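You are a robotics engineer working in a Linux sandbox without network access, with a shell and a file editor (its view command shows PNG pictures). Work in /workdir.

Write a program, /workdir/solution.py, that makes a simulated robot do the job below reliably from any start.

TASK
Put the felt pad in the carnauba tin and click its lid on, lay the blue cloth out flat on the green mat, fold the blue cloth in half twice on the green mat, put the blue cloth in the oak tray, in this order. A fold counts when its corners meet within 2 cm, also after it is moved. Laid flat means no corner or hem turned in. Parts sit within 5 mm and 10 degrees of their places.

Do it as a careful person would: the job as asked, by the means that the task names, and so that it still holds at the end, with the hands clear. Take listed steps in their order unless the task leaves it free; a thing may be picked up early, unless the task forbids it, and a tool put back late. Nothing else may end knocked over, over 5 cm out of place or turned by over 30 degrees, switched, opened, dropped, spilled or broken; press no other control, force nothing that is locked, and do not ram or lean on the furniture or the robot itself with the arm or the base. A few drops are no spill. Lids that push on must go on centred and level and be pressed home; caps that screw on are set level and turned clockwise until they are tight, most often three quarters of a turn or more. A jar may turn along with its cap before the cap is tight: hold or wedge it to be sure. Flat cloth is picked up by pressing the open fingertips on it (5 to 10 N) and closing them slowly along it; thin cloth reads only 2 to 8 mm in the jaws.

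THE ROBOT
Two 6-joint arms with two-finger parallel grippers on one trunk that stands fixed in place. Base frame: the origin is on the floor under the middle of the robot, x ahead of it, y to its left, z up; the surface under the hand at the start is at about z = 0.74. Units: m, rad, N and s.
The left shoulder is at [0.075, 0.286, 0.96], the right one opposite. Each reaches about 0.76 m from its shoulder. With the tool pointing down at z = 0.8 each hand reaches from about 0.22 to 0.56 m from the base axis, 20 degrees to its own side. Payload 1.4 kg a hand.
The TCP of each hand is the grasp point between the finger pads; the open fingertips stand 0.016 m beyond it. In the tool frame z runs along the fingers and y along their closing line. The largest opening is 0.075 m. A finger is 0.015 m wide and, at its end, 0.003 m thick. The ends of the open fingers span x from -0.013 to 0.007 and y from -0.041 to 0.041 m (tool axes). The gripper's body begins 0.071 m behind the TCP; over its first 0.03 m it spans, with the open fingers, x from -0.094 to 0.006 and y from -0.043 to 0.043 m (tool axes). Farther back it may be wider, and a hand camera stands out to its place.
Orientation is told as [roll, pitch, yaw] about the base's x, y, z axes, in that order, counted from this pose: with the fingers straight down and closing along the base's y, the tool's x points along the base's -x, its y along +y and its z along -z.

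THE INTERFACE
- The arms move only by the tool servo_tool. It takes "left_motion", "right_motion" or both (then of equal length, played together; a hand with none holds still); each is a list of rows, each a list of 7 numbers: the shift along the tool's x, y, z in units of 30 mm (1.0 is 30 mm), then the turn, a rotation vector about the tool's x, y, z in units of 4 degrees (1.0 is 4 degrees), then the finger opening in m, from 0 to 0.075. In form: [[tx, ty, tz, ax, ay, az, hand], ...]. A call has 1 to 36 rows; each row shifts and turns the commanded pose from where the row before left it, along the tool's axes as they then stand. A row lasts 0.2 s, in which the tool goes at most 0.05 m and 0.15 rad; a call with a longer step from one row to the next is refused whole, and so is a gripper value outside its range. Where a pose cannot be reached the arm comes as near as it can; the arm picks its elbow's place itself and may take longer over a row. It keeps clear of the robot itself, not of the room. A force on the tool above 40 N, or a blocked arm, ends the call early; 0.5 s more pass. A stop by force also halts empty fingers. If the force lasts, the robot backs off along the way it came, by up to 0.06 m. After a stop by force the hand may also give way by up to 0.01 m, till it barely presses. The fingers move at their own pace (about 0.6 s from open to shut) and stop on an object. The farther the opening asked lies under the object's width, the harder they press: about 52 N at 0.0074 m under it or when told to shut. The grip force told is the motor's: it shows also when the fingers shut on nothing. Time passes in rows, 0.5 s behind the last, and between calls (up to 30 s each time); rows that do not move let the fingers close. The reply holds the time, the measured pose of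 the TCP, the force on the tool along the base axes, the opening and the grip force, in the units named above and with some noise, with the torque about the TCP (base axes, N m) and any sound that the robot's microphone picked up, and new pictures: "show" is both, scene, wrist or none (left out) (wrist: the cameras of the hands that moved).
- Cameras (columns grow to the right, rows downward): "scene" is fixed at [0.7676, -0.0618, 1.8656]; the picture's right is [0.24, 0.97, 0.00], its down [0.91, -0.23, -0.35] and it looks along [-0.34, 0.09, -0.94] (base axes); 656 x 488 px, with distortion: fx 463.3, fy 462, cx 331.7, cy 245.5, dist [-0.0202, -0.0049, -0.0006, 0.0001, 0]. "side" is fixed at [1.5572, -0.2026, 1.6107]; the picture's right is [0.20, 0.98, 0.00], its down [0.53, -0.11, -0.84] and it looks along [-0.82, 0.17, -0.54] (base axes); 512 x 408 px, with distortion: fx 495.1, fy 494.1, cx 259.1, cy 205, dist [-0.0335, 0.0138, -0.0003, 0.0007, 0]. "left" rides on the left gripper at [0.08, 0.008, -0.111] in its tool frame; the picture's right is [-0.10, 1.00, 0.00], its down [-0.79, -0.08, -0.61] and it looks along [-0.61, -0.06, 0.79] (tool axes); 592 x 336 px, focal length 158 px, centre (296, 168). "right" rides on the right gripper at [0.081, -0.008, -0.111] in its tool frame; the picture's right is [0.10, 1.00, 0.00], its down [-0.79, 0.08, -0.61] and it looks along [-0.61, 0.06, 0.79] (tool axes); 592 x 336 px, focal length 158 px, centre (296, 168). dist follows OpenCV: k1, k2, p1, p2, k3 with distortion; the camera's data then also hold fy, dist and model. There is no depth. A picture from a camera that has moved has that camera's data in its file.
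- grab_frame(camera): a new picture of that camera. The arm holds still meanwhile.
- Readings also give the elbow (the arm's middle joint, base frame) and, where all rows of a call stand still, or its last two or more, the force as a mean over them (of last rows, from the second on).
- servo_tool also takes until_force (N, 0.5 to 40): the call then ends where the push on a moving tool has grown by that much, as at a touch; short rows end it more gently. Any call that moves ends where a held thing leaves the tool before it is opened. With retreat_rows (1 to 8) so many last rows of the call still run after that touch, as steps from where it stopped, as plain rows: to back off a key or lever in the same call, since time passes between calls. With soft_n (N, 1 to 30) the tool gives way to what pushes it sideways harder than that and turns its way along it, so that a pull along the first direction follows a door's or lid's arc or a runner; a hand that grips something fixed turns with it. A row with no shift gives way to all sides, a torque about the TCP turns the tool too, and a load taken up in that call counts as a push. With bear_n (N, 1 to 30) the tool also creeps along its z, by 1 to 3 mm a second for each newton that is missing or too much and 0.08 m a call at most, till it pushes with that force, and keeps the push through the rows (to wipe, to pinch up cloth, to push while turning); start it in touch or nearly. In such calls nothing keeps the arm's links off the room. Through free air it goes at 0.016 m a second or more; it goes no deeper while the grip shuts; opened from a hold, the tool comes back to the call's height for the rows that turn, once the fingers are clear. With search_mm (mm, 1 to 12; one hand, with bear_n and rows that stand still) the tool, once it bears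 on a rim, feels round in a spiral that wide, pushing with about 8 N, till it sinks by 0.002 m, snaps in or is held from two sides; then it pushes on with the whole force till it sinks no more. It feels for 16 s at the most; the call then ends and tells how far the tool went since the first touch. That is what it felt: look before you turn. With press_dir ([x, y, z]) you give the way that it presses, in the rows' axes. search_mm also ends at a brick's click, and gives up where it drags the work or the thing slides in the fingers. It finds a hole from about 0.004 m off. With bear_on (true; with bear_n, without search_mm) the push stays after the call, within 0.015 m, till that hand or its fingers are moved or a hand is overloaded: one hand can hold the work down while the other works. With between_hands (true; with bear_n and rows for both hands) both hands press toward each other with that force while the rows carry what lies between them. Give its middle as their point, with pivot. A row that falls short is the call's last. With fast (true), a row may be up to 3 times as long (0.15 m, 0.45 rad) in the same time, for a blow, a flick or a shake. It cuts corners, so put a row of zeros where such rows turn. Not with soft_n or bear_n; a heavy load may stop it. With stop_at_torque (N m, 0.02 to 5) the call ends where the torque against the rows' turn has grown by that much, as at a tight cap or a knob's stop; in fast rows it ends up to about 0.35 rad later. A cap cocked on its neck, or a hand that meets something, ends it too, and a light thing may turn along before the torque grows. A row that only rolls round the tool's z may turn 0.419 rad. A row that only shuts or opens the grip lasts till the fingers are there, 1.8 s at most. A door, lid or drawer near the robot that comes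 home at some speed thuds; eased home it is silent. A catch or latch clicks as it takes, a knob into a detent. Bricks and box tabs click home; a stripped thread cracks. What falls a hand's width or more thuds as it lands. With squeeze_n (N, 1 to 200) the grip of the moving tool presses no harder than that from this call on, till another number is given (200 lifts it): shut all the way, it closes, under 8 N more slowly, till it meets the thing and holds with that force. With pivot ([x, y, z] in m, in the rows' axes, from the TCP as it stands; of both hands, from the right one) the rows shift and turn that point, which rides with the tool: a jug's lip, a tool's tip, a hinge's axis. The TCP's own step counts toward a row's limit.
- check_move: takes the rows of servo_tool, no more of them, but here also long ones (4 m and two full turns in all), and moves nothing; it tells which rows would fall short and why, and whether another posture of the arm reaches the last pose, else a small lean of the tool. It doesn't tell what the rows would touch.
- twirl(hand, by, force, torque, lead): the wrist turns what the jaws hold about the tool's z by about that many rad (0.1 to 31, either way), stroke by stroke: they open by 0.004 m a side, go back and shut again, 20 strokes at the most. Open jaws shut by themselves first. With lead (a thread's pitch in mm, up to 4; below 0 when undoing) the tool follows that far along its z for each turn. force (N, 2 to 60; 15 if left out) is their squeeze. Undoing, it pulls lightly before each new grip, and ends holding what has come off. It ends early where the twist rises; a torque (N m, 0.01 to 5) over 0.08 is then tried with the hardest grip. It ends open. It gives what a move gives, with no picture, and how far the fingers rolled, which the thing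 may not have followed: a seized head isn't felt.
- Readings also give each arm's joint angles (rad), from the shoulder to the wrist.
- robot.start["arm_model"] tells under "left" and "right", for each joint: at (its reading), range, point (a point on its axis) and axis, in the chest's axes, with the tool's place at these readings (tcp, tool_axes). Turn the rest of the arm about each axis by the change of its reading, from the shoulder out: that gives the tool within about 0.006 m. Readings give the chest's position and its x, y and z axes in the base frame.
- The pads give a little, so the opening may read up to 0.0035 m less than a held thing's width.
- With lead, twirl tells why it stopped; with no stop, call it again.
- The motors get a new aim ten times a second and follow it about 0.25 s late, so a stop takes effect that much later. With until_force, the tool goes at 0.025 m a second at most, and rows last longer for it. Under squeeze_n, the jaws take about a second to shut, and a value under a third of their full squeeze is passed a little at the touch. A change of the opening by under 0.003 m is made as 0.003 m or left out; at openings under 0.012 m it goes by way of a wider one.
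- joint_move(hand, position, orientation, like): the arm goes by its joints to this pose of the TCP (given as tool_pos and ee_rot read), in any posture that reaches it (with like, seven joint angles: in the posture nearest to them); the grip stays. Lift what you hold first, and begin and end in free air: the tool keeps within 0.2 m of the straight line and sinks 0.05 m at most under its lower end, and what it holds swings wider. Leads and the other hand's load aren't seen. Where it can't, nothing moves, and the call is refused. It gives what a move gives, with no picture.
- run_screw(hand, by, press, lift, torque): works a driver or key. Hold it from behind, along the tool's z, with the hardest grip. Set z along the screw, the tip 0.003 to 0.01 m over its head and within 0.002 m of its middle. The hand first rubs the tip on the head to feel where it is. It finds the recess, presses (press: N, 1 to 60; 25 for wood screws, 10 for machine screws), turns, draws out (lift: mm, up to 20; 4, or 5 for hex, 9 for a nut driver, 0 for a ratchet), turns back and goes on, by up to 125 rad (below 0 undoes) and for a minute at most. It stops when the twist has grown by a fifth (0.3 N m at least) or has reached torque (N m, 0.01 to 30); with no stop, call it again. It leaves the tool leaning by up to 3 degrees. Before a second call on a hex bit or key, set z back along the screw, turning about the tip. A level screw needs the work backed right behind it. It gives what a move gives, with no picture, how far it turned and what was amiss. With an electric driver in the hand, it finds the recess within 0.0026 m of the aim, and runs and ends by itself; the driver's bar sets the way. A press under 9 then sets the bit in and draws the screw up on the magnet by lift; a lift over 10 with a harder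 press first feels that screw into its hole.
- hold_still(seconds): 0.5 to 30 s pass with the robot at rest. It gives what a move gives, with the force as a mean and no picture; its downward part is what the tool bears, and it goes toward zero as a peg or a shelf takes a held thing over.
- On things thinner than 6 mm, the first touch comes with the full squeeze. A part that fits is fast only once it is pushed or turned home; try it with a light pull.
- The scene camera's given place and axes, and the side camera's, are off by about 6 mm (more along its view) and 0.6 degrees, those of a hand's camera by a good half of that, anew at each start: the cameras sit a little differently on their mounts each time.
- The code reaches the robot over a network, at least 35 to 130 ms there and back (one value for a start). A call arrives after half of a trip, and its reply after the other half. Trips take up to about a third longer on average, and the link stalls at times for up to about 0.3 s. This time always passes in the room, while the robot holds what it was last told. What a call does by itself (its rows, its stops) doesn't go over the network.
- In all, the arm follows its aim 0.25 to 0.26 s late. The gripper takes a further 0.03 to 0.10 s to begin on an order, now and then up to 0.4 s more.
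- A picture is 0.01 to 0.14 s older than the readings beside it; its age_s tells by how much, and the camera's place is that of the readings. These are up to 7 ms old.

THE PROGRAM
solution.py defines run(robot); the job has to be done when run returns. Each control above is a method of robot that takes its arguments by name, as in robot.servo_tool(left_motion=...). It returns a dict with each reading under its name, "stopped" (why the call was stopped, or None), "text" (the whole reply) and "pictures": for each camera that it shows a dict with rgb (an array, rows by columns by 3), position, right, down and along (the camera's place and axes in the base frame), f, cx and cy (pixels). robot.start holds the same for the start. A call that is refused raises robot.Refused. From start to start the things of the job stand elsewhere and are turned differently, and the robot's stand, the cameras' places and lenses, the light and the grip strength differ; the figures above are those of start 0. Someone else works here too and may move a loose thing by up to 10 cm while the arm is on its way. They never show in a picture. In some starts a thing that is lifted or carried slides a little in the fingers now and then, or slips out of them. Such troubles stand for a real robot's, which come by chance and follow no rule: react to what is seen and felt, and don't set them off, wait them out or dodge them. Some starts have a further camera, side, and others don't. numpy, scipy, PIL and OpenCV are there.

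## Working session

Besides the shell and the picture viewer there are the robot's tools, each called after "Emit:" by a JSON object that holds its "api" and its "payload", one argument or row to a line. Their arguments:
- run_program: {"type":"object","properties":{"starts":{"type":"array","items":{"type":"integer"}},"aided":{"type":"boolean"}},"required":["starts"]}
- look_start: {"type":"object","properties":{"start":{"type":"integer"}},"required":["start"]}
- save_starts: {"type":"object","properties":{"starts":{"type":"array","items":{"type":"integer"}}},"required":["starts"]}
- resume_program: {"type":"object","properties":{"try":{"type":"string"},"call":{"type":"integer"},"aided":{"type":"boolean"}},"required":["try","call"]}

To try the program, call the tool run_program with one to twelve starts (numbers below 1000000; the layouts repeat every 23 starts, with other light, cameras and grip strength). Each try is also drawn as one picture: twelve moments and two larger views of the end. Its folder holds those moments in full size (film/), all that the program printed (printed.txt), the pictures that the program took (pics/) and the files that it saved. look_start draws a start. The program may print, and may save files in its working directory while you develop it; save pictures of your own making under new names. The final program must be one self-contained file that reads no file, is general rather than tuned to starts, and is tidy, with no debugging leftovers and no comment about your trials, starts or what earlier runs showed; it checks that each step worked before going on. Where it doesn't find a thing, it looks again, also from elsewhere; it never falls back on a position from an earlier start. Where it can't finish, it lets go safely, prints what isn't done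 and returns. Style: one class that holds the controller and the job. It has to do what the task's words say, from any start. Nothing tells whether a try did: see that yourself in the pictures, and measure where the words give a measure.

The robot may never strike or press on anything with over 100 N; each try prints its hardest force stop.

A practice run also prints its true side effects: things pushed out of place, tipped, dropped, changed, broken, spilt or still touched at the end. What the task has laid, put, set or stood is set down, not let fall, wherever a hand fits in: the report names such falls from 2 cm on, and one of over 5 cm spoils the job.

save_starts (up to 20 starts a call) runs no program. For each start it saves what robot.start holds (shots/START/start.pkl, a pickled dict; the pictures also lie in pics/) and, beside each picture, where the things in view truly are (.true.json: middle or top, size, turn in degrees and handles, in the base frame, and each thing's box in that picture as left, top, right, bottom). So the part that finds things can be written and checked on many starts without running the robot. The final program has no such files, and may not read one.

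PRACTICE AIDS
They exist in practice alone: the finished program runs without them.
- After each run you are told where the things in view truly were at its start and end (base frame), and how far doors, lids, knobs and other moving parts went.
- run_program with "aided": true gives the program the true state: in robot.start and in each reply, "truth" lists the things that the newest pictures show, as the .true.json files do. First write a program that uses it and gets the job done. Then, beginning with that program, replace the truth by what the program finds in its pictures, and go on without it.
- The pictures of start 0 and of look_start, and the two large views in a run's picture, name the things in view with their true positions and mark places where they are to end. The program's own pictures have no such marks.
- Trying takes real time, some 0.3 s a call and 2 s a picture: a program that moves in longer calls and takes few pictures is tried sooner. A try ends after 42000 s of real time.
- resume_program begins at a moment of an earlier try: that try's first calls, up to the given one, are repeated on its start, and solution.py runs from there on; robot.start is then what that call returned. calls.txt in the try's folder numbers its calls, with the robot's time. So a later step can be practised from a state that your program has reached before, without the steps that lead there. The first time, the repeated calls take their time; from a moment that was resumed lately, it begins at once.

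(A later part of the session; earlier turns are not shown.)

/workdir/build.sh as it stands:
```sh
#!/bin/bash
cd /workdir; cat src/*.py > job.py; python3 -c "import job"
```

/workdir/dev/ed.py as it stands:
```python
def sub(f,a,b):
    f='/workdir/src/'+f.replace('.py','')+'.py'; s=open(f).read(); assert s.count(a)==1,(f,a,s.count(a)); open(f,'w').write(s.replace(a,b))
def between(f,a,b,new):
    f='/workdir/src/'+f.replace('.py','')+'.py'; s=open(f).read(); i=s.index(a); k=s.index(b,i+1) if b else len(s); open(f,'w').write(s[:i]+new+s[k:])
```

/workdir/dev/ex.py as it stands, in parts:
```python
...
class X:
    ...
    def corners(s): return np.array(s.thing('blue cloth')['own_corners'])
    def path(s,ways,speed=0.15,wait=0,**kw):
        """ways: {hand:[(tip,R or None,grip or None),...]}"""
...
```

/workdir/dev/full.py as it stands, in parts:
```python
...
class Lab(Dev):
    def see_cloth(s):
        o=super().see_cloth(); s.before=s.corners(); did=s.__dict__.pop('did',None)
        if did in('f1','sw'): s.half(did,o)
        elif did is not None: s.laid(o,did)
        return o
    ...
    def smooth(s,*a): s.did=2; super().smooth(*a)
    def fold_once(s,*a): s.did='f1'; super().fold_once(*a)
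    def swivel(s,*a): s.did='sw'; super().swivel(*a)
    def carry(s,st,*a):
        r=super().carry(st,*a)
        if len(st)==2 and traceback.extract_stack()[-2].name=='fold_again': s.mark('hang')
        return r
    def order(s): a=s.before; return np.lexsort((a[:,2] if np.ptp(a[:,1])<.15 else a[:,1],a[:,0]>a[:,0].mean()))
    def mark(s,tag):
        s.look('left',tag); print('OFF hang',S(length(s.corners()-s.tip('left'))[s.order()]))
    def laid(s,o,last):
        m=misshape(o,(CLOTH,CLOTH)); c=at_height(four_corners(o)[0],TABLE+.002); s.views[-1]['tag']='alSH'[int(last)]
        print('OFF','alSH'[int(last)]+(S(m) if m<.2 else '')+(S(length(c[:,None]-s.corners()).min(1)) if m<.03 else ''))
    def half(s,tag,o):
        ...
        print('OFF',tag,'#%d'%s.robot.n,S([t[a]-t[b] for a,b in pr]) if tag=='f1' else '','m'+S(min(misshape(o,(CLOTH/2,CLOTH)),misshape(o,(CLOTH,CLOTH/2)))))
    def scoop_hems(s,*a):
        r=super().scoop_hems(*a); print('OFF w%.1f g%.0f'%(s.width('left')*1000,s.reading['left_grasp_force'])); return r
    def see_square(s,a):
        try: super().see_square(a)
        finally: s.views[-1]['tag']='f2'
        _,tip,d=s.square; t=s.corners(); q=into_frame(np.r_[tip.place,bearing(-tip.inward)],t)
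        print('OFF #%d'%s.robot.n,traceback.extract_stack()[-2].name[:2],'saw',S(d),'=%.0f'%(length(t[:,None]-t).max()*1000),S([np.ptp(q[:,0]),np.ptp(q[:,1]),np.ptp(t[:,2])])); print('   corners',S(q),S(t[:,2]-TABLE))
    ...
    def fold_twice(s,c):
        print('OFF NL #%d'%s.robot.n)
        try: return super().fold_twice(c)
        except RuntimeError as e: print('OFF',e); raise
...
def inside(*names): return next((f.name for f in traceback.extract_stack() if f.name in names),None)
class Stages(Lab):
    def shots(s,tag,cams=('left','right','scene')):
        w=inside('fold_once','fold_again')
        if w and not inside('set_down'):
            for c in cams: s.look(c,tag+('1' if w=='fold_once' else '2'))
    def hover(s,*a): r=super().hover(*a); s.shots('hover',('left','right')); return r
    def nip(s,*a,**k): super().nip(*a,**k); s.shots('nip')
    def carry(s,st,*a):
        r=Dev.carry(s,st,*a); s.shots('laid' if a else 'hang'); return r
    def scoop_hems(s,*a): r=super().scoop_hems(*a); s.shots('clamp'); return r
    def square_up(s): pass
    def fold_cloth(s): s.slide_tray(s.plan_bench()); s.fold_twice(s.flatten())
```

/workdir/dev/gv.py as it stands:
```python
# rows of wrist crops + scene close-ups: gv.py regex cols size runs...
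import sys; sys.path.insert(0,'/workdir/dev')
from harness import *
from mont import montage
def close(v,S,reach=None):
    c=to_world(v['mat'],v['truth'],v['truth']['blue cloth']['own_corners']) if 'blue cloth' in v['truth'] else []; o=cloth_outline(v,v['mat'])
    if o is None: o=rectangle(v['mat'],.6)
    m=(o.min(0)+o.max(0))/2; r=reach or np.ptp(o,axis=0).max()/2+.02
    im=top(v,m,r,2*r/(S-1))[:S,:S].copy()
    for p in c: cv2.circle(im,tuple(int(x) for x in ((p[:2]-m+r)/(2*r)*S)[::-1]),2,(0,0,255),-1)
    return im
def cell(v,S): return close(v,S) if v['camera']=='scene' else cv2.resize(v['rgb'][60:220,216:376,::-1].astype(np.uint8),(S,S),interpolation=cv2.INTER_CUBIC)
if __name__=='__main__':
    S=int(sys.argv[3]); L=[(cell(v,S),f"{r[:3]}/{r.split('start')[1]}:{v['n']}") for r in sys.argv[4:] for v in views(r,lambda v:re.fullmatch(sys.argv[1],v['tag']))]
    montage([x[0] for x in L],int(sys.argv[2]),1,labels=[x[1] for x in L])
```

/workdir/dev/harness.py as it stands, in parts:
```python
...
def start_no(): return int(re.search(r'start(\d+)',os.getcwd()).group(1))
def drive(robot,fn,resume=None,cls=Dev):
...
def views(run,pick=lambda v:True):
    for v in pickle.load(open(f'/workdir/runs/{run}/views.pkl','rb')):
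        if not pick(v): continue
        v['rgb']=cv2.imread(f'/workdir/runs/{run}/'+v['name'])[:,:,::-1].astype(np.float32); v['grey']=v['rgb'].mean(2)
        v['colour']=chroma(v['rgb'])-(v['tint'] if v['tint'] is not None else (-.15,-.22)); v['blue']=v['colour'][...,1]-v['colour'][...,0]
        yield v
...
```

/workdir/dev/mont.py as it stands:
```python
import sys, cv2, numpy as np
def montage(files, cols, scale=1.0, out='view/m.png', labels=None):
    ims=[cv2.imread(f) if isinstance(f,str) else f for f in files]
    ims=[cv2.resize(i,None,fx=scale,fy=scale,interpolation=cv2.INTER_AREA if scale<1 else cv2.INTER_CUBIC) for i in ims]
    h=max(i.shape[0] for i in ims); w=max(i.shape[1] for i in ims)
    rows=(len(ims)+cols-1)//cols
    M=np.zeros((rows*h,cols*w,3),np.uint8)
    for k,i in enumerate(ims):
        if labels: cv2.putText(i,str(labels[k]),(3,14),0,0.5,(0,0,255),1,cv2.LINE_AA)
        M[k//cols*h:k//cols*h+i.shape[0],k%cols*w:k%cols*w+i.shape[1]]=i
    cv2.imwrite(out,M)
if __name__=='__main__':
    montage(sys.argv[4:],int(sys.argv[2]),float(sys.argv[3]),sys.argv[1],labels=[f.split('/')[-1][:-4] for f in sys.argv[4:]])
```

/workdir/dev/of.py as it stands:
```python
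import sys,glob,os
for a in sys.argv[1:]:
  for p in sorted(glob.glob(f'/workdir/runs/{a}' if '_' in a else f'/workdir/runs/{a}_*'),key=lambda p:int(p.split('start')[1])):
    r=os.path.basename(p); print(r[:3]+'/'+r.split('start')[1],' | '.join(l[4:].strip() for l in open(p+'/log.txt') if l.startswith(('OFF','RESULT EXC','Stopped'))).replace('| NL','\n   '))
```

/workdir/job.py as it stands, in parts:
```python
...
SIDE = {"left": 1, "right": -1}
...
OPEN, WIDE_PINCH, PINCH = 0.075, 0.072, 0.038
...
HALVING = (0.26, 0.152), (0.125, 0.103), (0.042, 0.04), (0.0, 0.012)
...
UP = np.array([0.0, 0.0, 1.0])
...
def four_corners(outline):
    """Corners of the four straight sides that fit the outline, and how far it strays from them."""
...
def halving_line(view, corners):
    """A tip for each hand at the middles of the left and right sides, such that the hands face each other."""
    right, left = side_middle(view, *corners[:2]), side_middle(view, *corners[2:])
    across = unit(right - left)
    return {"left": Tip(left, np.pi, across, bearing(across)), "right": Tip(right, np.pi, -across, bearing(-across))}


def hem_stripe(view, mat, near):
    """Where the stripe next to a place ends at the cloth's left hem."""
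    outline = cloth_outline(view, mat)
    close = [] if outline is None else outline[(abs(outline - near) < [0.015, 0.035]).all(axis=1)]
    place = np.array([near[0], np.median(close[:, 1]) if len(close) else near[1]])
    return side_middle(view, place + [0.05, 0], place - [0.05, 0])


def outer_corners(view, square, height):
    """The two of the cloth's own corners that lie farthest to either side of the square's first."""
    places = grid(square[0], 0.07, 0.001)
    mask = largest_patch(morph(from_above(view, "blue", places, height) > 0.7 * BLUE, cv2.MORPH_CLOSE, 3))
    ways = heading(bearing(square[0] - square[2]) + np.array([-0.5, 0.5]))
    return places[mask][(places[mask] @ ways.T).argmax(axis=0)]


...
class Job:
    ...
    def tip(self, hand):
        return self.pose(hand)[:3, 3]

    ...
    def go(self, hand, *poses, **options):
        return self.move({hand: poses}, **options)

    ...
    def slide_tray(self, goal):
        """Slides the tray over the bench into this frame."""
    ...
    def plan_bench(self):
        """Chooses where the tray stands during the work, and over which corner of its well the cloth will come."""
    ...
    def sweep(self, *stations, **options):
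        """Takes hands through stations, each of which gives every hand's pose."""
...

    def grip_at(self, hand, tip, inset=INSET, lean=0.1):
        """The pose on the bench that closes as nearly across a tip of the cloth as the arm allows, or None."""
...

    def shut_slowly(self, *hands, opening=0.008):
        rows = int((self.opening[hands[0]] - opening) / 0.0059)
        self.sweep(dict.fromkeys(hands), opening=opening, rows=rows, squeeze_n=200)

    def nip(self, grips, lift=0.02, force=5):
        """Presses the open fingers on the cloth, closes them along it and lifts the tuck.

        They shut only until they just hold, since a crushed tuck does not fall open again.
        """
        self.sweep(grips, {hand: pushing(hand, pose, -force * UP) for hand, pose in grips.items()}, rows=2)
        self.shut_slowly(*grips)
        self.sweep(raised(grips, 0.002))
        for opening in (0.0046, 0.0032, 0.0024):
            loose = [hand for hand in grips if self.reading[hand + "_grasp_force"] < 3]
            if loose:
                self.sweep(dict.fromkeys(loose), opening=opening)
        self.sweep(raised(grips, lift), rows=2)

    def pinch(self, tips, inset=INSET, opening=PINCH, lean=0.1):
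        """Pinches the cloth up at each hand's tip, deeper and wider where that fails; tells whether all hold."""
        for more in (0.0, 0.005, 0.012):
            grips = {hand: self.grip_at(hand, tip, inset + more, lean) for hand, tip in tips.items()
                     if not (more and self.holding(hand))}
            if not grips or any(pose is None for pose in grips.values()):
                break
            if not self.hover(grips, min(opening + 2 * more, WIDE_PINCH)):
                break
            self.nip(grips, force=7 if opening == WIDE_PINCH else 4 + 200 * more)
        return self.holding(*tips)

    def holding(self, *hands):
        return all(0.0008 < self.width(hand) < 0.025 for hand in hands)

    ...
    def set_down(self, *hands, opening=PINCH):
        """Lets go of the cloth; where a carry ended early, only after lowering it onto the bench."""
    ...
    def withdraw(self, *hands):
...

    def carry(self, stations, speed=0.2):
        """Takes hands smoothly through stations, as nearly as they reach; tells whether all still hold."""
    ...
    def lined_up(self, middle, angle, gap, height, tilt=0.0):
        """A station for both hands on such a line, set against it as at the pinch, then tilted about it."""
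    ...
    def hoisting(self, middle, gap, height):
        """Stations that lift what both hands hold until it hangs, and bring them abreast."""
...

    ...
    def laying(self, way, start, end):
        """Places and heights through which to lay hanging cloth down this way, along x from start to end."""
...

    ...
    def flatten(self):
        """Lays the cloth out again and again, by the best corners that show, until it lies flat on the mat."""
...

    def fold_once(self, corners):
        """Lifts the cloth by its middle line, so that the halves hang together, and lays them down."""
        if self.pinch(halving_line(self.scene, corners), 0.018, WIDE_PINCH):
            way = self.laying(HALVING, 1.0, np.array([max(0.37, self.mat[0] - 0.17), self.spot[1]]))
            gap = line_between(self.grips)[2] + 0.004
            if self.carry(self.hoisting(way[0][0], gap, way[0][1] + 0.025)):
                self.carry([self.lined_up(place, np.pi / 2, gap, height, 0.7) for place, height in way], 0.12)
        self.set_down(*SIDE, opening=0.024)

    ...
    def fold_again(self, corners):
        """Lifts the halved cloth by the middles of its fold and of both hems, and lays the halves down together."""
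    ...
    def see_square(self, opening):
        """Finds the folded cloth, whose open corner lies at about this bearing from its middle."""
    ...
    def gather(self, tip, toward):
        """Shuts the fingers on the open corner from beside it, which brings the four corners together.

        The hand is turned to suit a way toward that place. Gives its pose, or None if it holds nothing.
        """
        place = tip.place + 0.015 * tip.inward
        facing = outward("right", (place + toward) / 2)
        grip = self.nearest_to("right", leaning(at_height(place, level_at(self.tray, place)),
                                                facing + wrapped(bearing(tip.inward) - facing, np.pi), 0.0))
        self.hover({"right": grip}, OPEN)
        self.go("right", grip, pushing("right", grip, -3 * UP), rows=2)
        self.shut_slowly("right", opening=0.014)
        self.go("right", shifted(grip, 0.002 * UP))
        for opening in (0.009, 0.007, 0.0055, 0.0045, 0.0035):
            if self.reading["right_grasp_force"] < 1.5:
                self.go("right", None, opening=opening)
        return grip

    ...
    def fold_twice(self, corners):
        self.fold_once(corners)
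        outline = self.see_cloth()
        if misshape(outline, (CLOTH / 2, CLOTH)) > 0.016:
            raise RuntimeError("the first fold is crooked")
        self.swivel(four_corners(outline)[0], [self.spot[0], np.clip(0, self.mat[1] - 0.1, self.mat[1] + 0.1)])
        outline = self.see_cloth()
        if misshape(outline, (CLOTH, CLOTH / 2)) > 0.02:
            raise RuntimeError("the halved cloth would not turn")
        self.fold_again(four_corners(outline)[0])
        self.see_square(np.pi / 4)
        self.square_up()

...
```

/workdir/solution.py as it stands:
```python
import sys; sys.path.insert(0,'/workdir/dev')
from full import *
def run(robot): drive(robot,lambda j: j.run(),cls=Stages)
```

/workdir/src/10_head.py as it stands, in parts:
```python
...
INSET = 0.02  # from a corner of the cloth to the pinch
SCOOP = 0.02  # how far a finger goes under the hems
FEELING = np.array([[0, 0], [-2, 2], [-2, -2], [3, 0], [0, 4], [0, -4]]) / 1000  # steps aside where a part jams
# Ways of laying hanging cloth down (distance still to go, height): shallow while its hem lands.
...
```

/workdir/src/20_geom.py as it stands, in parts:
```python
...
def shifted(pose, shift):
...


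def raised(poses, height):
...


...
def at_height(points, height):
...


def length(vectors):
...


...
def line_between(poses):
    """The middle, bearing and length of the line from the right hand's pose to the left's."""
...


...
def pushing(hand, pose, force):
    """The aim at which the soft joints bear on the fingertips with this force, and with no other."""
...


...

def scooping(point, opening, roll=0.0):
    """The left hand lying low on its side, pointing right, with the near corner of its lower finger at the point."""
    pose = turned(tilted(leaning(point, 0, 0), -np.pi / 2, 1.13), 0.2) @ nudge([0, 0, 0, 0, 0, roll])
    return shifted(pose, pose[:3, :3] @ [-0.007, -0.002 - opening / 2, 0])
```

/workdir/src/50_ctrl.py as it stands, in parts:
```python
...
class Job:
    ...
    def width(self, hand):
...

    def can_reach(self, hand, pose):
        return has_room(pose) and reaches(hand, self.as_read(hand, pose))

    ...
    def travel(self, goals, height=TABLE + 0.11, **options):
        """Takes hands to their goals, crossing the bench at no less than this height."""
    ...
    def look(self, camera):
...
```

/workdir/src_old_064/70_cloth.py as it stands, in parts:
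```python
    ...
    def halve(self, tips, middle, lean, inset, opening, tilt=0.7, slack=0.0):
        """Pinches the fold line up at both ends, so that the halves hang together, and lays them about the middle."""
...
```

View /workdir/view/m.png

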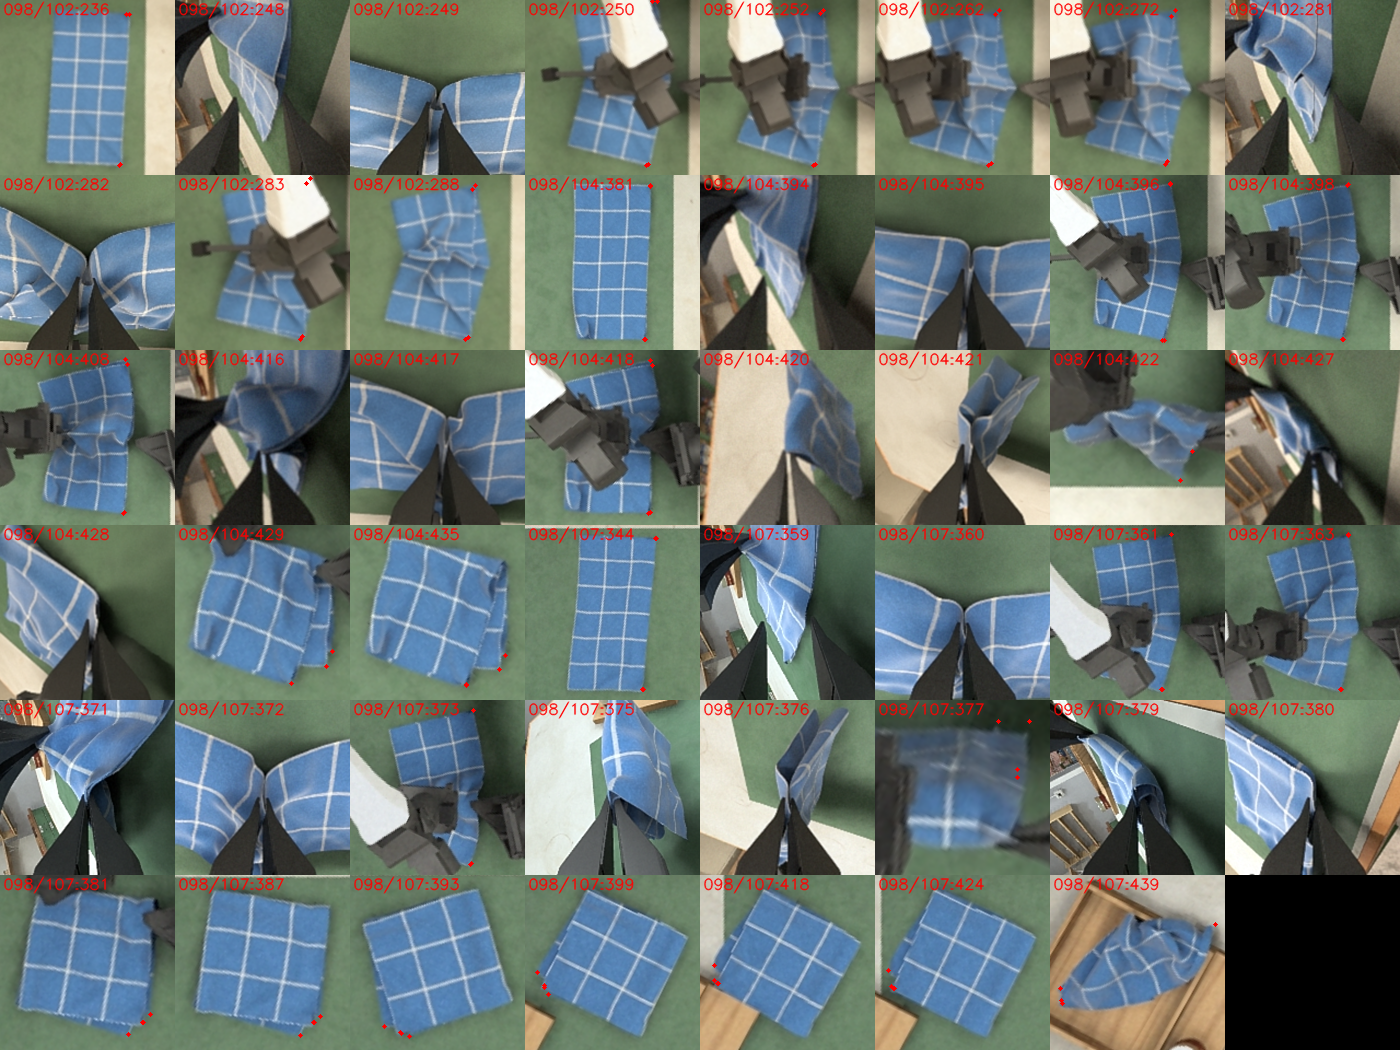

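```bash
cd /workdir; python3 dev/of.py 068 069 | grep -o "f1 .*" | sed 's/| [aHlS][0-9]*\(\[[^]]*\]\)\? //g' | cut -c1-260; python3 dev/of.py 070 071 072 073 074 075 | cut -c1-330; grep -n "def halve\|def fold" -A16 src_old_068/70_cloth.py | head -50
```

```text
f1 #95 [[-4,-10,3],[22,1,2]] | sw #102 [[10,-7,2],[1,18,2]] | (0.022, 0.07) | w 2.2 2.9 | drop [2,3,285,304] | hem [-85,-85] | laid 49 | f2 #126 [[-29,8,0],[2,1,3],[17,-12,6],[9,3,12]] =50 | w1.9 39 | w1.9 224 | in #157 [[22,121,0],[-101,-59,8],[40,-34,10],[40
f1 #295 [[-4,-6,6],[10,-19,5]] | sw #302 [[4,-5,7],[16,9,5]] | (0.022, 0.07) | w 1.7 2.8 | drop [-7,3,267,315] | hem [-81,-81] | laid 90 | f2 #330 [[8,0,0],[-32,37,1],[20,-39,10],[4,2,17]] =93
f1 #170 [[21,6,6],[0,-4,7]] | sw #177 [[0,19,7],[-2,2,15]] | (0.022, 0.07) | w 1.4 2.2 | drop [-11,-2,279,285] | hem [-71,-71] | laid 57 | f2 #205 [[13,1,0],[-37,-14,0],[8,9,10],[16,4,18]] =59 | w2.6 57 | w2.6 261 | in #237 [[87,139,0],[-89,-54,0],[36,-45,2],[
f1 #154 [[-6,-11,1],[7,4,9]] | sw #161 [[1,-4,2],[1,10,7]] | (0.022, 0.07) | w 17.0 18.9 | drop [-8,132,297,342] | hem [-148,-148] | laid 72 | f2 #191 [[-107,158,0],[36,-48,2],[100,-28,4],[-28,-81,4]] =278
f1 #131 [[-8,-10,7],[20,7,3]] | sw #138 [[8,-9,6],[-4,19,2]] | (0.022, 0.07) | w 2.0 2.8 | drop [7,135,267,333] | hem [-72,-72] | laid 85 | f2 #172 [[21,115,0],[-101,-81,3],[89,-118,6],[-9,84,21]] =242
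f1 #160 [[17,8,5],[19,-5,2]] | sw #167 [[7,-13,1],[4,20,1]] | (0.03, 0.052) | w 1.6 2.7 | drop [-14,2,279,297] | hem [-105,-105] | laid 83 | f2 #194 [[9,34,0],[-30,-39,3],[11,8,9],[10,-3,24]] =83
f1 #115 [[3,-4,12],[14,-6,4]] | sw #122 [[7,2,14],[0,12,4]] | (0.03, 0.052) | w 1.7 1.3 | drop [-12,2,292,316] | hem [-112,-112] | laid 81 | f2 #150 [[-47,14,0],[8,5,2],[24,-28,3],[14,8,17]] =82
f1 #242 [[8,-6,5],[1,11,12]] | sw #252 [[4,10,6],[-1,5,5]] | (0.022, 0.07) | w 10.2 8.6 | drop [-5,-4,293,311] | hem [-113,-113] | laid 51 | f2 #285 [[-2,8,0],[9,-13,11],[-33,2,13],[27,2,23]] =61
f1 #119 [[12,-4,2],[-4,6,5]] | sw #126 [[3,9,2],[-6,-1,4]] | (0.022, 0.07) | w 2.9 3.6 | drop [-1,7,297,303] | hem [-94,-94] | laid 34 | f2 #150 [[-6,8,0],[-21,-4,0],[13,-5,9],[13,0,13]] =36 | w2.2 43 | w2.2 223 | in #169 [[122,84,0],[3,-46,8],[-80,-6,8],[-45,
f1 #159 [[-10,5,3],[1,3,6]] 
f1 #216 [[-2,5,9],[7,7,8]] 
f1 #212 [[4,-4,3],[-6,-3,4]] 
f1 #297 [[2,-9,5],[29,7,1]] 
f1 #269 [[0,-3,4],[0,-16,7]] 
f1 #497 [[5,12,1],[10,12,2]] 
f1 #187 [[4,0,12],[2,2,1]] 
f1 #390 [[-4,11,4],[-13,-10,3]] 
f1 #267 [[-13,1,17],[5,7,3]] 
070/12 l17[4,8,44,4] | [7,14,-72] | [-1,19,-76] | [-2,19,-76]
071/12 [35,16,-62] | [1,-37,-72] | [12,-43,-63]
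072/12 19 | 12 | 8
073/12 l14[5,7,39,12] | l14[5,8,40,10]
074/11 sw #195 [[0,3,11],[-5,3,1]] | w 4.7 3.6 dx [0,0,-6,-6] | drop [131,128,93,75] g -13 | f2 #225 [[19,-1,0],[-19,3,0],[12,1,2],[-12,-3,3]] =37
075/11 sw #195 [[0,3,11],[-5,3,1]] | idx [3 2 0 1] one [8,7,-10,-9] [-29,-30,-29,-28] | LT EXC RuntimeError('a place lies out of reach')
```

```bash
cd /workdir; cat runs/074_start11/solution.py; grep -n "def fold_again\|def halve" -A24 src_old_067/70_cloth.py | head -60; python3 dev/of.py 064 065 066 067 | grep -o "f1 .*" | cut -c1-200 | head -24
```

```text
import sys; sys.path.insert(0,'/workdir/dev')
from full import *
def exp(j):
    c,d=j.half('sw'); tips=halving_line(j.scene,c); tips['left']=tips['left']._replace(yaw=tips['left'].yaw+np.pi/2)
    g={'left':j.grip_at('left',tips['left'],.008,0.),'right':j.grip_at('right',tips['right'],.014,.45)}
    j.hover(g,.05); j.snap('over','left','right'); j.nip(g,.02,6); j.mark('two'); j.snap('two','right')
    end=np.array([.44,c[:,1].mean()])-[CLOTH/4-.012,0]; way=j.laying(HALVING,end[0]+.27,end); gap=line_between(g)[2]-.012
    def st(p,h,t=0.):
        s=j.lined_up(p,np.pi/2,gap,h,t); s['left']=shifted(tilted(s['left'],-np.pi/2,.6),[0,0,min(.02,h/4)]); return s
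    j.carry([st(line_between(g)[0],.18),st(way[0][0],.18)]); j.mark('hang'); j.snap('hang','right','side')
    j.carry([st(p,h*1.1,.7) for p,h in way],.12); j.snap('laid','left')
    j.sweep(dict.fromkeys(SIDE),opening=.014); j.go('left',shifted(j.aimed('left'),[0,.03,.01])); j.let_go(*SIDE,opening=.024); j.snap('free','left')
    j.square('f2',j.see_square(-2.36))
def run(robot): drive(robot,exp,resume=('069_start11',194),cls=Lab)
199:    def fold_again(self, corners, lift=0.05, inset=(0.028, 0.008), clasp=0.004):
200-        """Raises the middle of the first fold into a tent, so that the other hand can take both hems."""
201-        tips = halving_line(self.scene, corners)
202-        grips = {hand: self.grip_at(hand, tips[hand], inset, 0.45) for hand, inset in zip(SIDE, inset)}
203-        if all(pose is not None for pose in grips.values()) and self.hover(grips, WIDE_PINCH):
204-            self.mark("over")
205-            if lift:
206-                self.nip({"right": grips["right"]}, lift)
207-                self.mark("one")
208-                self.go("left", shifted(grips["left"], clasp * UP), rows=2)
209-                self.shut_slowly("left")
210-            else:
211-                self.nip(grips)
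212-            self.sweep(raised(grips, 0.025), rows=2)
213-        self.lay_halves(np.array([max(0.44, self.mat[0] - 0.11), corners[:, 1].mean()]))
214-
215-    def swivel(self, corners, goal):
216-        """Presses on two opposite corners of the halved cloth and turns it on the mat, till its fold lies on the right."""
217-        middle, angle = corners.mean(axis=0), np.pi / 2 - bearing(corners[1:3].mean(axis=0) - corners.mean(axis=0))
218-        tips = {"left": corner_tip(corners, 2), "right": corner_tip(corners, 0)}
219-        stations, pressed = [], []
220-        for part in np.linspace(0, 1, 21):
221-            frame = np.r_[middle + part * (goal - middle), part * angle]
222-            points = {hand: from_frame(frame, tip.place + 0.045 * tip.inward - middle) for hand, tip in tips.items()}
223-            stations.append({hand: self.nearest_to(hand, leaning(at_height(point, TABLE + 0.003),
f1 #163 [[53,5,0],[26,1,1]] 
f1 #266 [[-6,-6,12],[16,7,0]] | sw #273 [[5,-8,9],[-4,11,0]] | w 3.7 3.0 | drop [151,125,119,112] | f2 #294 [[-2,7,0],[-14,-4,0],[1,5,1],[15,-8,12]] =31 | up #300 [[-1,6,0],[-13,-1,0],[0,3,3],[14,-9,1
f1 #268 [[10,-12,12],[-6,-4,13]] | sw #275 [[14,8,13],[3,-6,13]] | w 3.2 3.2 | drop [128,132,166,127] | f2 #292 [[-27,4,0],[12,-12,0],[7,1,5],[7,7,15]] =42 
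f1 #393 [[-10,-13,1],[-3,-25,1]] | sw #400 [[11,-4,3],[23,0,2]] | w 3.8 3.8 | drop [132,101,110,116] | f2 #420 [[-4,-1,0],[16,-5,8],[8,0,9],[-20,6,11]] =38 | up #432 [[-5,0,0],[-12,3,7],[15,-5,8],[2,2
f1 #195 [[-15,2,3],[-8,4,3]] | sw #202 [[-5,-15,4],[-6,-8,4]] | w 3.7 3.6 | drop [150,116,128,131] | f2 #219 [[2,2,0],[-13,7,0],[-8,5,6],[20,-15,6]] =40 
f1 #338 [[13,-16,2],[-16,-9,9]] | sw #345 [[16,10,1],[8,-15,10]] | w 3.8 2.8 | drop [176,97,104,107] | f2 #366 [[-25,-2,0],[52,-20,1],[-13,14,2],[-14,9,10]] =78
f1 #151 [[15,-7,9],[0,-2,2]] | sw #158 [[10,15,11],[2,0,1]] | w 3.0 3.4 | drop [135,139,163,134] | f2 #175 [[-38,-8,0],[26,-12,5],[6,8,7],[6,11,14]] =64 
f1 #287 [[6,30,0],[-12,-17,0]] | up #299 [[57,160,0],[40,135,0],[-57,-153,0],[-41,-142,0]] =333 | entry 135 | in #322 [[57,160,0],[40,135,0],[-57,-153,0],[-40,-142,0]] =333 | home #345 [[72,152,0],[55
f1 #267 [[-6,-8,0],[58,-23,7]] 
f1 #453 [[-7,14,3],[20,-12,6]] | sw #460 [[-15,-5,3],[11,20,6]] | w 3.7 3.2 | drop [104,107,125,105] | f2 #482 [[11,-6,0],[-5,-2,1],[-5,1,15],[-2,7,17]] =25 | up #494 [[-4,-2,0],[12,-6,1],[-5,2,16],[-
f1 #182 [[-11,12,5],[-15,-16,0]] | sw #189 [[-15,-10,4],[-16,18,1]] | w 4.4 3.2 | drop [148,122,133,120] | f2 #208 [[-9,15,0],[23,-31,2],[-10,19,9],[-4,-3,10]] =61 | LT EXC RuntimeError('the cloth wou
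```

```bash
cd /workdir; cat > dev/arch.py <<'E'
from full import *
HALF={102:('098',236),104:('098',381),107:('098',344),11:('069',194),5:('069',219),1:('069',223),0:('069',166)}
def half_state(): r,n=HALF[start_no()]; return ('%s_start%d'%(r,start_no()),n)
def mv(j,tag,*cams):
    for c in cams: j.look(c,'ar'); j.views[-1]['label']=tag
    print('OFF',tag,S((j.corners()-j.before)[j.order()][:,0]))
def trial(j):
    c=four_corners(j.see_cloth())[0]; tips=halving_line(j.scene,c); H=tips['left']
    g=j.grip_at('right',H._replace(yaw=tips['right'].yaw),.035,.4)
    j.travel({'left':scooping(at_height(H.place+[.05,.035],TABLE+.01),PINCH)},opening=PINCH)
    j.hover({'right':g},WIDE_PINCH)
    for f in (3,6,9):
        j.go('right',g,pushing('right',g,-f*UP),rows=2)
        j.shut_slowly('right',opening=.042); mv(j,'f%d'%f,'left','scene')
        j.go('right',pushing('right',g,-3*UP)); j.go('right',None,opening=WIDE_PINCH,rows=5); mv(j,'back','left')
    j.withdraw('right')
E
cat > dev/rv.py <<'E'
# rv.py cols size runs: labelled views
import sys; sys.path.insert(0,'/workdir/dev')
from gv import *
S=int(sys.argv[2]); L=[(cell(v,S),r.split('start')[1]+' '+v.get('label',v['tag'])) for r in sys.argv[3:] for v in views(r,lambda v:v['tag'] in('ar','f2'))]
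montage([x[0] for x in L],int(sys.argv[1]),1,labels=[x[1] for x in L])
E
cat > solution.py <<'E'
import sys; sys.path.insert(0,'/workdir/dev')
from arch import *
def run(robot): drive(robot,trial,resume=half_state(),cls=Lab)
E
python3 -c "import solution"
```

```text
(no output)
```

Emit:
{"api": "resume_program", "payload": {
  "try": "098_start102",
  "call": 236,
  "aided": true
}}

```text
start 102: the program ran to its end; ended at 447 s after 28 calls; force stops 0; side effects: none; picture: runs/099_start102/film.png
truly, at the start (base frame, m): felt pad middle [0.414, -0.396, 0.757], turned 37.0 degrees; carnauba tin lid middle [0.546, -0.465, 0.765], turned -53.0 degrees; blue cloth middle [0.516, 0.183, 0.759], its own corners [[0.48, 0.238, 0.741], [0.416, 0.174, 0.743], [0.593, 0.181, 0.741], [0.618, 0.275, 0.741]], 23% lying open; green mat top [0.47, -0.13, 0.74], turned -90.0 degrees; oak tray top [0.417, -0.366, 0.748], turned 37.0 degrees; carnauba wax tin middle [0.47, -0.522, 0.769], turned 37.0 degrees; oak tray middle [0.442, -0.4, 0.756], turned 37.0 degrees
truly, at the end (base frame, m): felt pad middle [0.473, -0.613, 0.777], turned 31.0 degrees; carnauba tin lid middle [0.473, -0.614, 0.787], turned -63.0 degrees; blue cloth middle [0.446, -0.03, 0.743], its own corners [[0.605, 0.045, 0.749], [0.607, 0.043, 0.748], [0.292, 0.055, 0.743], [0.29, 0.048, 0.755]], 50% lying open; green mat top [0.47, -0.13, 0.74], turned -90.0 degrees; oak tray top [0.418, -0.459, 0.748], turned 37.0 degrees
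 real 96 cpu 2
```

```bash
cd /workdir; python3 dev/of.py 099; python3 dev/rv.py 6 230 099_start102
```

```text
099/102 f3 [22,20,-19,-19] | back [4,3,-5,-5] | f6 [22,20,-18,-18] | back [5,3,-4,-4] | f9 [22,20,-19,-19] | back [6,4,-4,-4]
```

View /workdir/view/m.png

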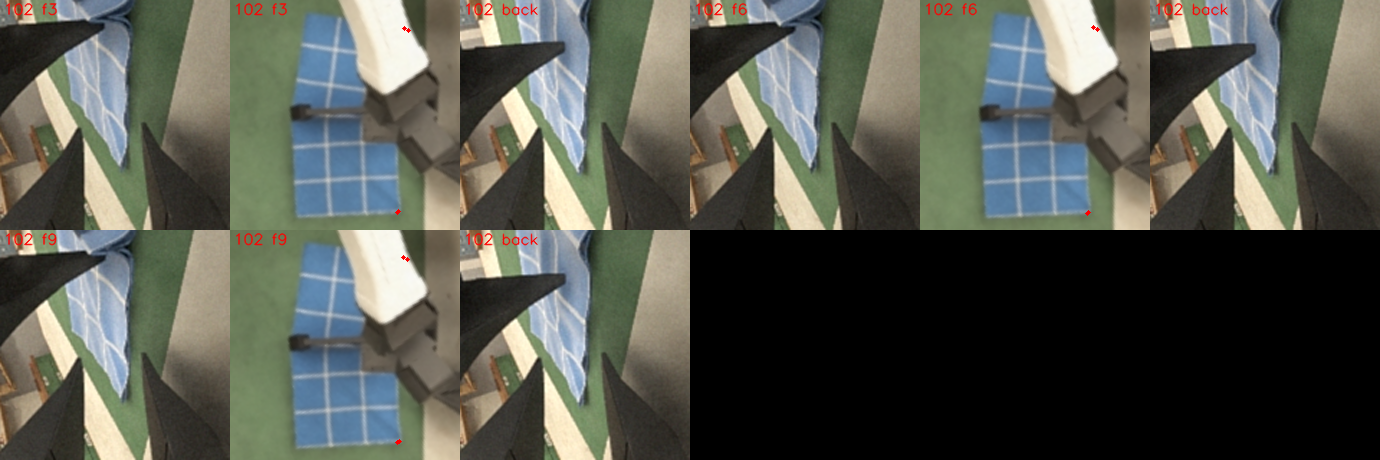

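```bash
cd /workdir; cat > dev/rv.py <<'E'
# rv.py cols size runs: labelled views
import sys; sys.path.insert(0,'/workdir/dev')
from gv import *
S=int(sys.argv[2])
def c2(v): return cell(v,S) if v['camera']!='left' else cv2.resize(np.rot90(v['rgb'][0:200,196:396,::-1],-1).astype(np.uint8),(S,S),interpolation=cv2.INTER_CUBIC)
L=[(c2(v),r.split('start')[1]+' '+v.get('label',v['tag'])) for r in sys.argv[3:] for v in views(r,lambda v:v['tag'] in('ar','f2'))]
montage([x[0] for x in L],int(sys.argv[1]),1,labels=[x[1] for x in L])
E
python3 dev/rv.py 3 380 099_start102;  python3 -c "
import cv2; m=cv2.imread('view/m.png'); cv2.imwrite('view/m.png',m[:380])"
```

```text
(no output)
```

View /workdir/view/m.png

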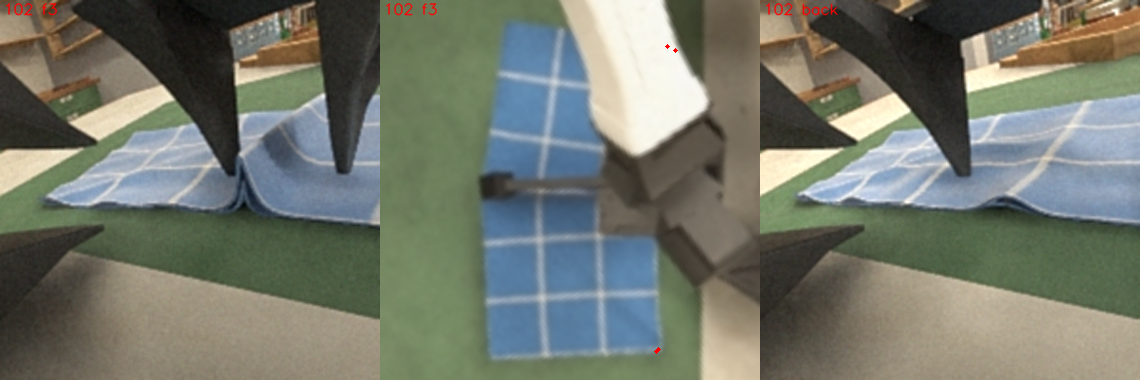

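```bash
cd /workdir/dev; python3 - <<'E'
from ed import *
between('70_cloth','    def shut_slowly(self','    def pinch(self','''    def shut_slowly(self, *hands, opening=0.008):
        rows = int((self.opening[hands[0]] - opening) / 0.0059)
        self.sweep(dict.fromkeys(hands), opening=opening, rows=rows, squeeze_n=200)

    def tighten(self, hands, force):
        """Shuts the fingers step by step, only until they hold so hard: a crushed tuck does not fall open again."""
        for opening in (0.008, 0.0048, 0.0016):
            loose = [hand for hand in hands if self.squeeze(hand) < force and self.opening[hand] > opening + 0.003]
            if loose:
                self.sweep(dict.fromkeys(loose), opening=opening)

    def nip(self, grips, force):
        """Presses the open fingers on the cloth, closes them along it and lifts the tuck."""
        self.sweep(grips, {hand: pushing(hand, pose, -force * UP) for hand, pose in grips.items()}, rows=2)
        self.shut_slowly(*grips)
        self.tighten(grips, 7)
        self.sweep(raised(grips, 0.002))
        self.tighten(grips, 3)
        self.sweep(raised(grips, 0.02), rows=2)

''')
sub('70_cloth','self.nip(grips, force=7 if opening == WIDE_PINCH else 4 + 200 * more)','self.nip(grips, 6.5 + 200 * more)')
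sub('70_cloth','return all(0.0008 < self.width(hand) < 0.025 for hand in hands)','return all(0.0008 < self.width(hand) < 0.025 and self.squeeze(hand) > 0.6 for hand in hands)')
sub('50_ctrl','    def can_reach(self','''    def squeeze(self, hand):
        return self.reading[hand + "_grasp_force"]

    def can_reach(self''')
E
cd ..; ./build.sh; cat >> dev/arch.py <<'E'
def hl(j,tag,*cams):
    for c in cams: j.look(c,'ar'); j.views[-1]['label']=tag
    print('OFF',tag,S(length(j.corners()-j.tip('left'))[j.order()]),'w%.1f g%.0f'%(j.width('left')*1000,j.squeeze('left')))
def two(j,inset=.018,op=WIDE_PINCH,lean=.45,more=.004,tilt=.7):
    c=four_corners(j.see_cloth())[0]; tips=halving_line(j.scene,c)
    assert j.pinch(tips,inset,op,lean); mv(j,'nip'); hl(j,'nip','left','right')
    end=max(.37,j.mat[0]-.17); way=j.laying(HALVING,end+.23,np.array([end,c[:,1].mean()])); gap=line_between(j.grips)[2]+more
    j.carry(j.hoisting(way[0][0],gap,way[0][1]+.025)); hl(j,'hang','left','right')
    j.carry([j.lined_up(p,np.pi/2,gap,h,tilt) for p,h in way],.12); hl(j,'laid','left')
    j.set_down(*SIDE,opening=.024); j.see_square(np.pi/4)
E
sed -i 's/drive(robot,trial/drive(robot,two/' solution.py
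```

```text
(no output)
```

Emit:
{"api": "resume_program", "payload": {
  "try": "098_start102",
  "call": 236,
  "aided": true
}}

```text
start 102: the program ran to its end; ended at 439 s after 25 calls; force stops 0; side effects: none; picture: runs/100_start102/film.png
truly, at the start (base frame, m): felt pad middle [0.414, -0.396, 0.757], turned 37.0 degrees; carnauba tin lid middle [0.546, -0.465, 0.765], turned -53.0 degrees; blue cloth middle [0.516, 0.183, 0.759], its own corners [[0.48, 0.238, 0.741], [0.416, 0.174, 0.743], [0.593, 0.181, 0.741], [0.618, 0.275, 0.741]], 23% lying open; green mat top [0.47, -0.13, 0.74], turned -90.0 degrees; oak tray top [0.417, -0.366, 0.748], turned 37.0 degrees; carnauba wax tin middle [0.47, -0.522, 0.769], turned 37.0 degrees; oak tray middle [0.442, -0.4, 0.756], turned 37.0 degrees
truly, at the end (base frame, m): carnauba tin lid middle [0.473, -0.614, 0.787], turned -63.0 degrees; blue cloth middle [0.438, -0.035, 0.744], its own corners [[0.519, 0.041, 0.752], [0.525, 0.025, 0.753], [0.512, 0.046, 0.742], [0.512, 0.041, 0.741]], 27% lying open; green mat top [0.47, -0.13, 0.74], turned -90.0 degrees; oak tray top [0.418, -0.459, 0.748], turned 37.0 degrees; oak tray middle [0.444, -0.492, 0.756], turned 37.0 degrees; carnauba wax tin middle [0.473, -0.614, 0.769], turned 44.0 degrees
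 real 120 cpu 1
```

Emit:
{"api": "resume_program", "payload": {
  "try": "098_start107",
  "call": 344,
  "aided": true
}}

```text
start 107: the program ran to its end; ended at 660 s after 22 calls; force stops 0; side effects: none; picture: runs/101_start107/film.png
truly, at the start (base frame, m): felt pad middle [0.542, -0.405, 0.757], turned 150.0 degrees; carnauba tin lid middle [0.552, -0.257, 0.765], turned 60.0 degrees; blue cloth middle [0.541, 0.337, 0.76], its own corners [[0.52, 0.39, 0.741], [0.455, 0.349, 0.757], [0.607, 0.346, 0.743], [0.605, 0.453, 0.741]], 22% lying open; green mat top [0.52, -0.03, 0.74], turned -90.0 degrees; oak tray top [0.514, -0.415, 0.748], turned 150.0 degrees; oak tray middle [0.535, -0.378, 0.756], turned 150.0 degrees
truly, at the end (base frame, m): felt pad middle [0.633, -0.311, 0.777], turned 168.0 degrees; carnauba tin lid middle [0.634, -0.309, 0.787], turned 41.0 degrees; blue cloth middle [0.428, 0.0, 0.744], its own corners [[0.507, 0.071, 0.752], [0.506, 0.076, 0.741], [0.499, 0.082, 0.742], [0.503, 0.073, 0.756]], 27% lying open; green mat top [0.52, -0.03, 0.74], turned -90.0 degrees; oak tray top [0.514, -0.421, 0.748], turned 151.0 degrees
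 real 119 cpu 2
```

```bash
cd /workdir; python3 dev/of.py 100 101; python3 dev/rv.py 6 230 100_start102 101_start107
```

```text
100/102 nip [32,29,-27,-29] | nip [129,131,141,137] w4.7 g4 | hang [143,143,155,142] w4.7 g5 | laid [136,136,146,141] w4.8 g5 | #261 tw saw 29 =27 [6,24,12]
101/107 nip [26,27,-28,-28] | nip [135,135,133,131] w4.7 g33 | hang [139,141,138,130] w4.7 g33 | laid [139,134,139,135] w4.7 g32 | #366 tw saw 18 =17 [4,13,15]
```

View /workdir/view/m.png

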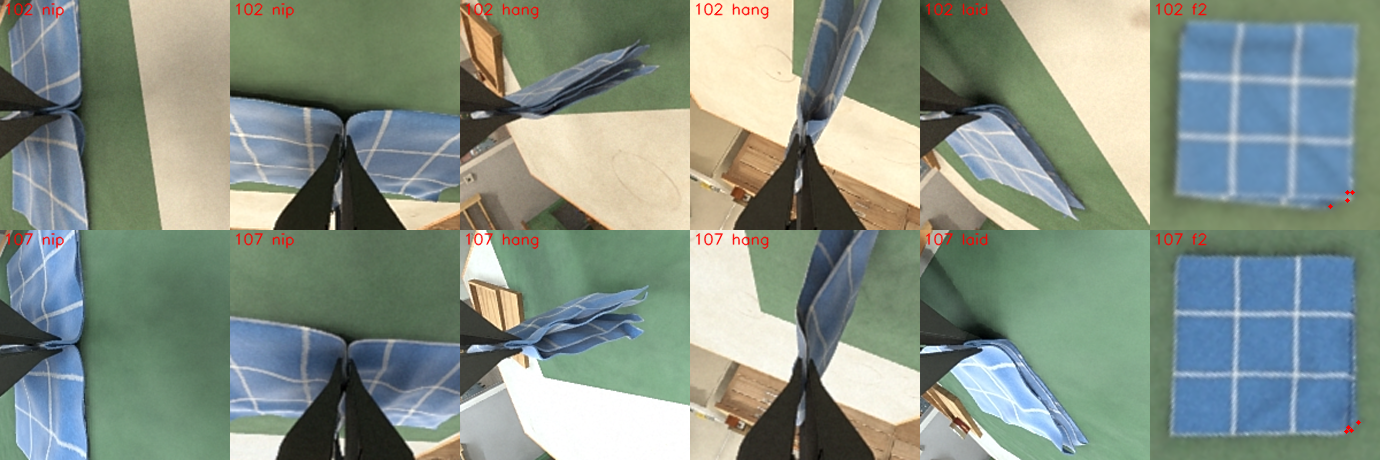

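```bash
cd /workdir; cp -r src src_old_101; cd dev; python3 - <<'E'
from ed import *
between('70_cloth','    def fold_once(self','    def swivel(self','''    def halve(self, corners, lean, run):
        """Lifts the cloth by its middle line, so that the halves hang together, and lays them down over this run."""
        tips = halving_line(self.scene, corners)
        grips = {hand: self.grip_at(hand, tip, 0.018, lean) for hand, tip in tips.items()}
        if any(pose is None for pose in grips.values()) or not self.hover(grips, WIDE_PINCH):
            raise RuntimeError("the middle of the cloth is out of reach")
        if self.pinch({hand: halving_line(self.look(hand), corners)[hand] for hand in SIDE}, 0.018, WIDE_PINCH, lean):
            middle, _, gap = line_between(self.grips)
            end = np.array([max(0.37, self.mat[0] - 0.17), middle[1]])
            way = self.laying(HALVING, end[0] + run, end)
            if self.carry(self.hoisting(way[0][0], gap + 0.004, way[0][1] + 0.025)):
                self.carry([self.lined_up(place, np.pi / 2, gap + 0.004, height, 0.7) for place, height in way], 0.12)
        self.set_down(*SIDE, opening=0.024)

''')
sub('70_cloth','self.fold_once(corners)','self.halve(corners, 0.1, 0.26)')
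sub('70_cloth','self.fold_again(four_corners(outline)[0])','self.halve(four_corners(outline)[0], 0.45, 0.23)')
sub('70_cloth','''        self.go("right", shifted(grip, 0.002 * UP))
        for opening in (0.009, 0.007, 0.0055, 0.0045, 0.0035):
            if self.reading["right_grasp_force"] < 1.5:
                self.go("right", None, opening=opening)
''','''        self.go("right", shifted(grip, 0.001 * UP))
        self.tighten(["right"], 3)
''')
between('42_cloth_vision','def hem_stripe','def outer_corners','')
sub('10_head','SCOOP = 0.02  # how far a finger goes under the hems\n','')
s=open('../src/20_geom.py').read(); open('../src/20_geom.py','w').write(s[:s.index('\ndef scooping')])
s=open('full.py').read()
s=s.replace("    def fold_once(s,*a): s.did='f1'; super().fold_once(*a)\n","""    def halve(s,c,lean,run):
        s.did='f1' if lean<.2 else None; s.t0=halving_line(s.scene,c); super().halve(c,lean,run)
    def pinch(s,tips,*a):
        if inside('halve'): print('OFF ctr',S([tips[h].place[0]-s.t0[h].place[0] for h in SIDE]))
        return super().pinch(tips,*a)
    def nip(s,g,f):
        super().nip(g,f)
        if inside('halve'): s.mark('nip')
""")
a=s.index("        if len(st)==2 and"); b=s.index("        return r",a); s=s[:a]+"        if inside('halve') and not inside('set_down'): s.mark('laid' if a else 'hang')\n"+s[b:]
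a=s.index("    def mark("); b=s.index("    def laid("); s=s[:a]+"""    def mark(s,tag):
        for c in ('left','right')+(('scene',) if tag=='nip' else ()): s.look(c,'ar'); s.views[-1]['label']=tag
        t=s.corners()[s.order()]; H=['right','left']*2 if s.did else ['left']*4
        print('OFF',tag,S([length(p-s.tip(h)) for p,h in zip(t,H)]),*(['w%.1f g%.0f'%(s.width(h)*1000,s.squeeze(h)) for h in SIDE] if tag=='hang' else []))
"""+s[b:]
a=s.index("    def scoop_hems("); b=s.index("    def see_square("); s=s[:a]+s[b:]
s=s[:s.index("class Stages")]+"""class Once(Lab):
    def fold_cloth(s): s.slide_tray(s.plan_bench()); s.fold_twice(s.flatten())
"""
open('full.py','w').write(s)
E
cd ..; ./build.sh; cat > solution.py <<'E'
import sys; sys.path.insert(0,'/workdir/dev')
from arch import *
def exp(j): j.halve(four_corners(j.see_cloth())[0],.45,.23); j.see_square(np.pi/4)
def run(robot): drive(robot,exp,resume=half_state(),cls=Lab)
E
python3 -c "import solution"
```

```text
(no output)
```

Emit:
{"api": "resume_program", "payload": {
  "try": "098_start102",
  "call": 236,
  "aided": true
}}

```text
start 102: the program ran to its end; ended at 441 s after 31 calls; force stops 0; side effects: none; picture: runs/102_start102/film.png
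truly, at the start (base frame, m): felt pad middle [0.414, -0.396, 0.757], turned 37.0 degrees; carnauba tin lid middle [0.546, -0.465, 0.765], turned -53.0 degrees; blue cloth middle [0.516, 0.183, 0.759], its own corners [[0.48, 0.238, 0.741], [0.416, 0.174, 0.743], [0.593, 0.181, 0.741], [0.618, 0.275, 0.741]], 23% lying open; green mat top [0.47, -0.13, 0.74], turned -90.0 degrees; oak tray top [0.417, -0.366, 0.748], turned 37.0 degrees; carnauba wax tin middle [0.47, -0.522, 0.769], turned 37.0 degrees; oak tray middle [0.442, -0.4, 0.756], turned 37.0 degrees
truly, at the end (base frame, m): carnauba tin lid middle [0.473, -0.614, 0.787], turned -63.0 degrees; blue cloth middle [0.438, -0.035, 0.744], its own corners [[0.516, 0.043, 0.753], [0.528, 0.023, 0.752], [0.51, 0.047, 0.742], [0.512, 0.041, 0.741]], 27% lying open; green mat top [0.47, -0.13, 0.74], turned -90.0 degrees; oak tray top [0.418, -0.459, 0.748], turned 37.0 degrees; oak tray middle [0.444, -0.492, 0.756], turned 37.0 degrees; carnauba wax tin middle [0.473, -0.614, 0.769], turned 44.0 degrees
 real 120 cpu 1
```

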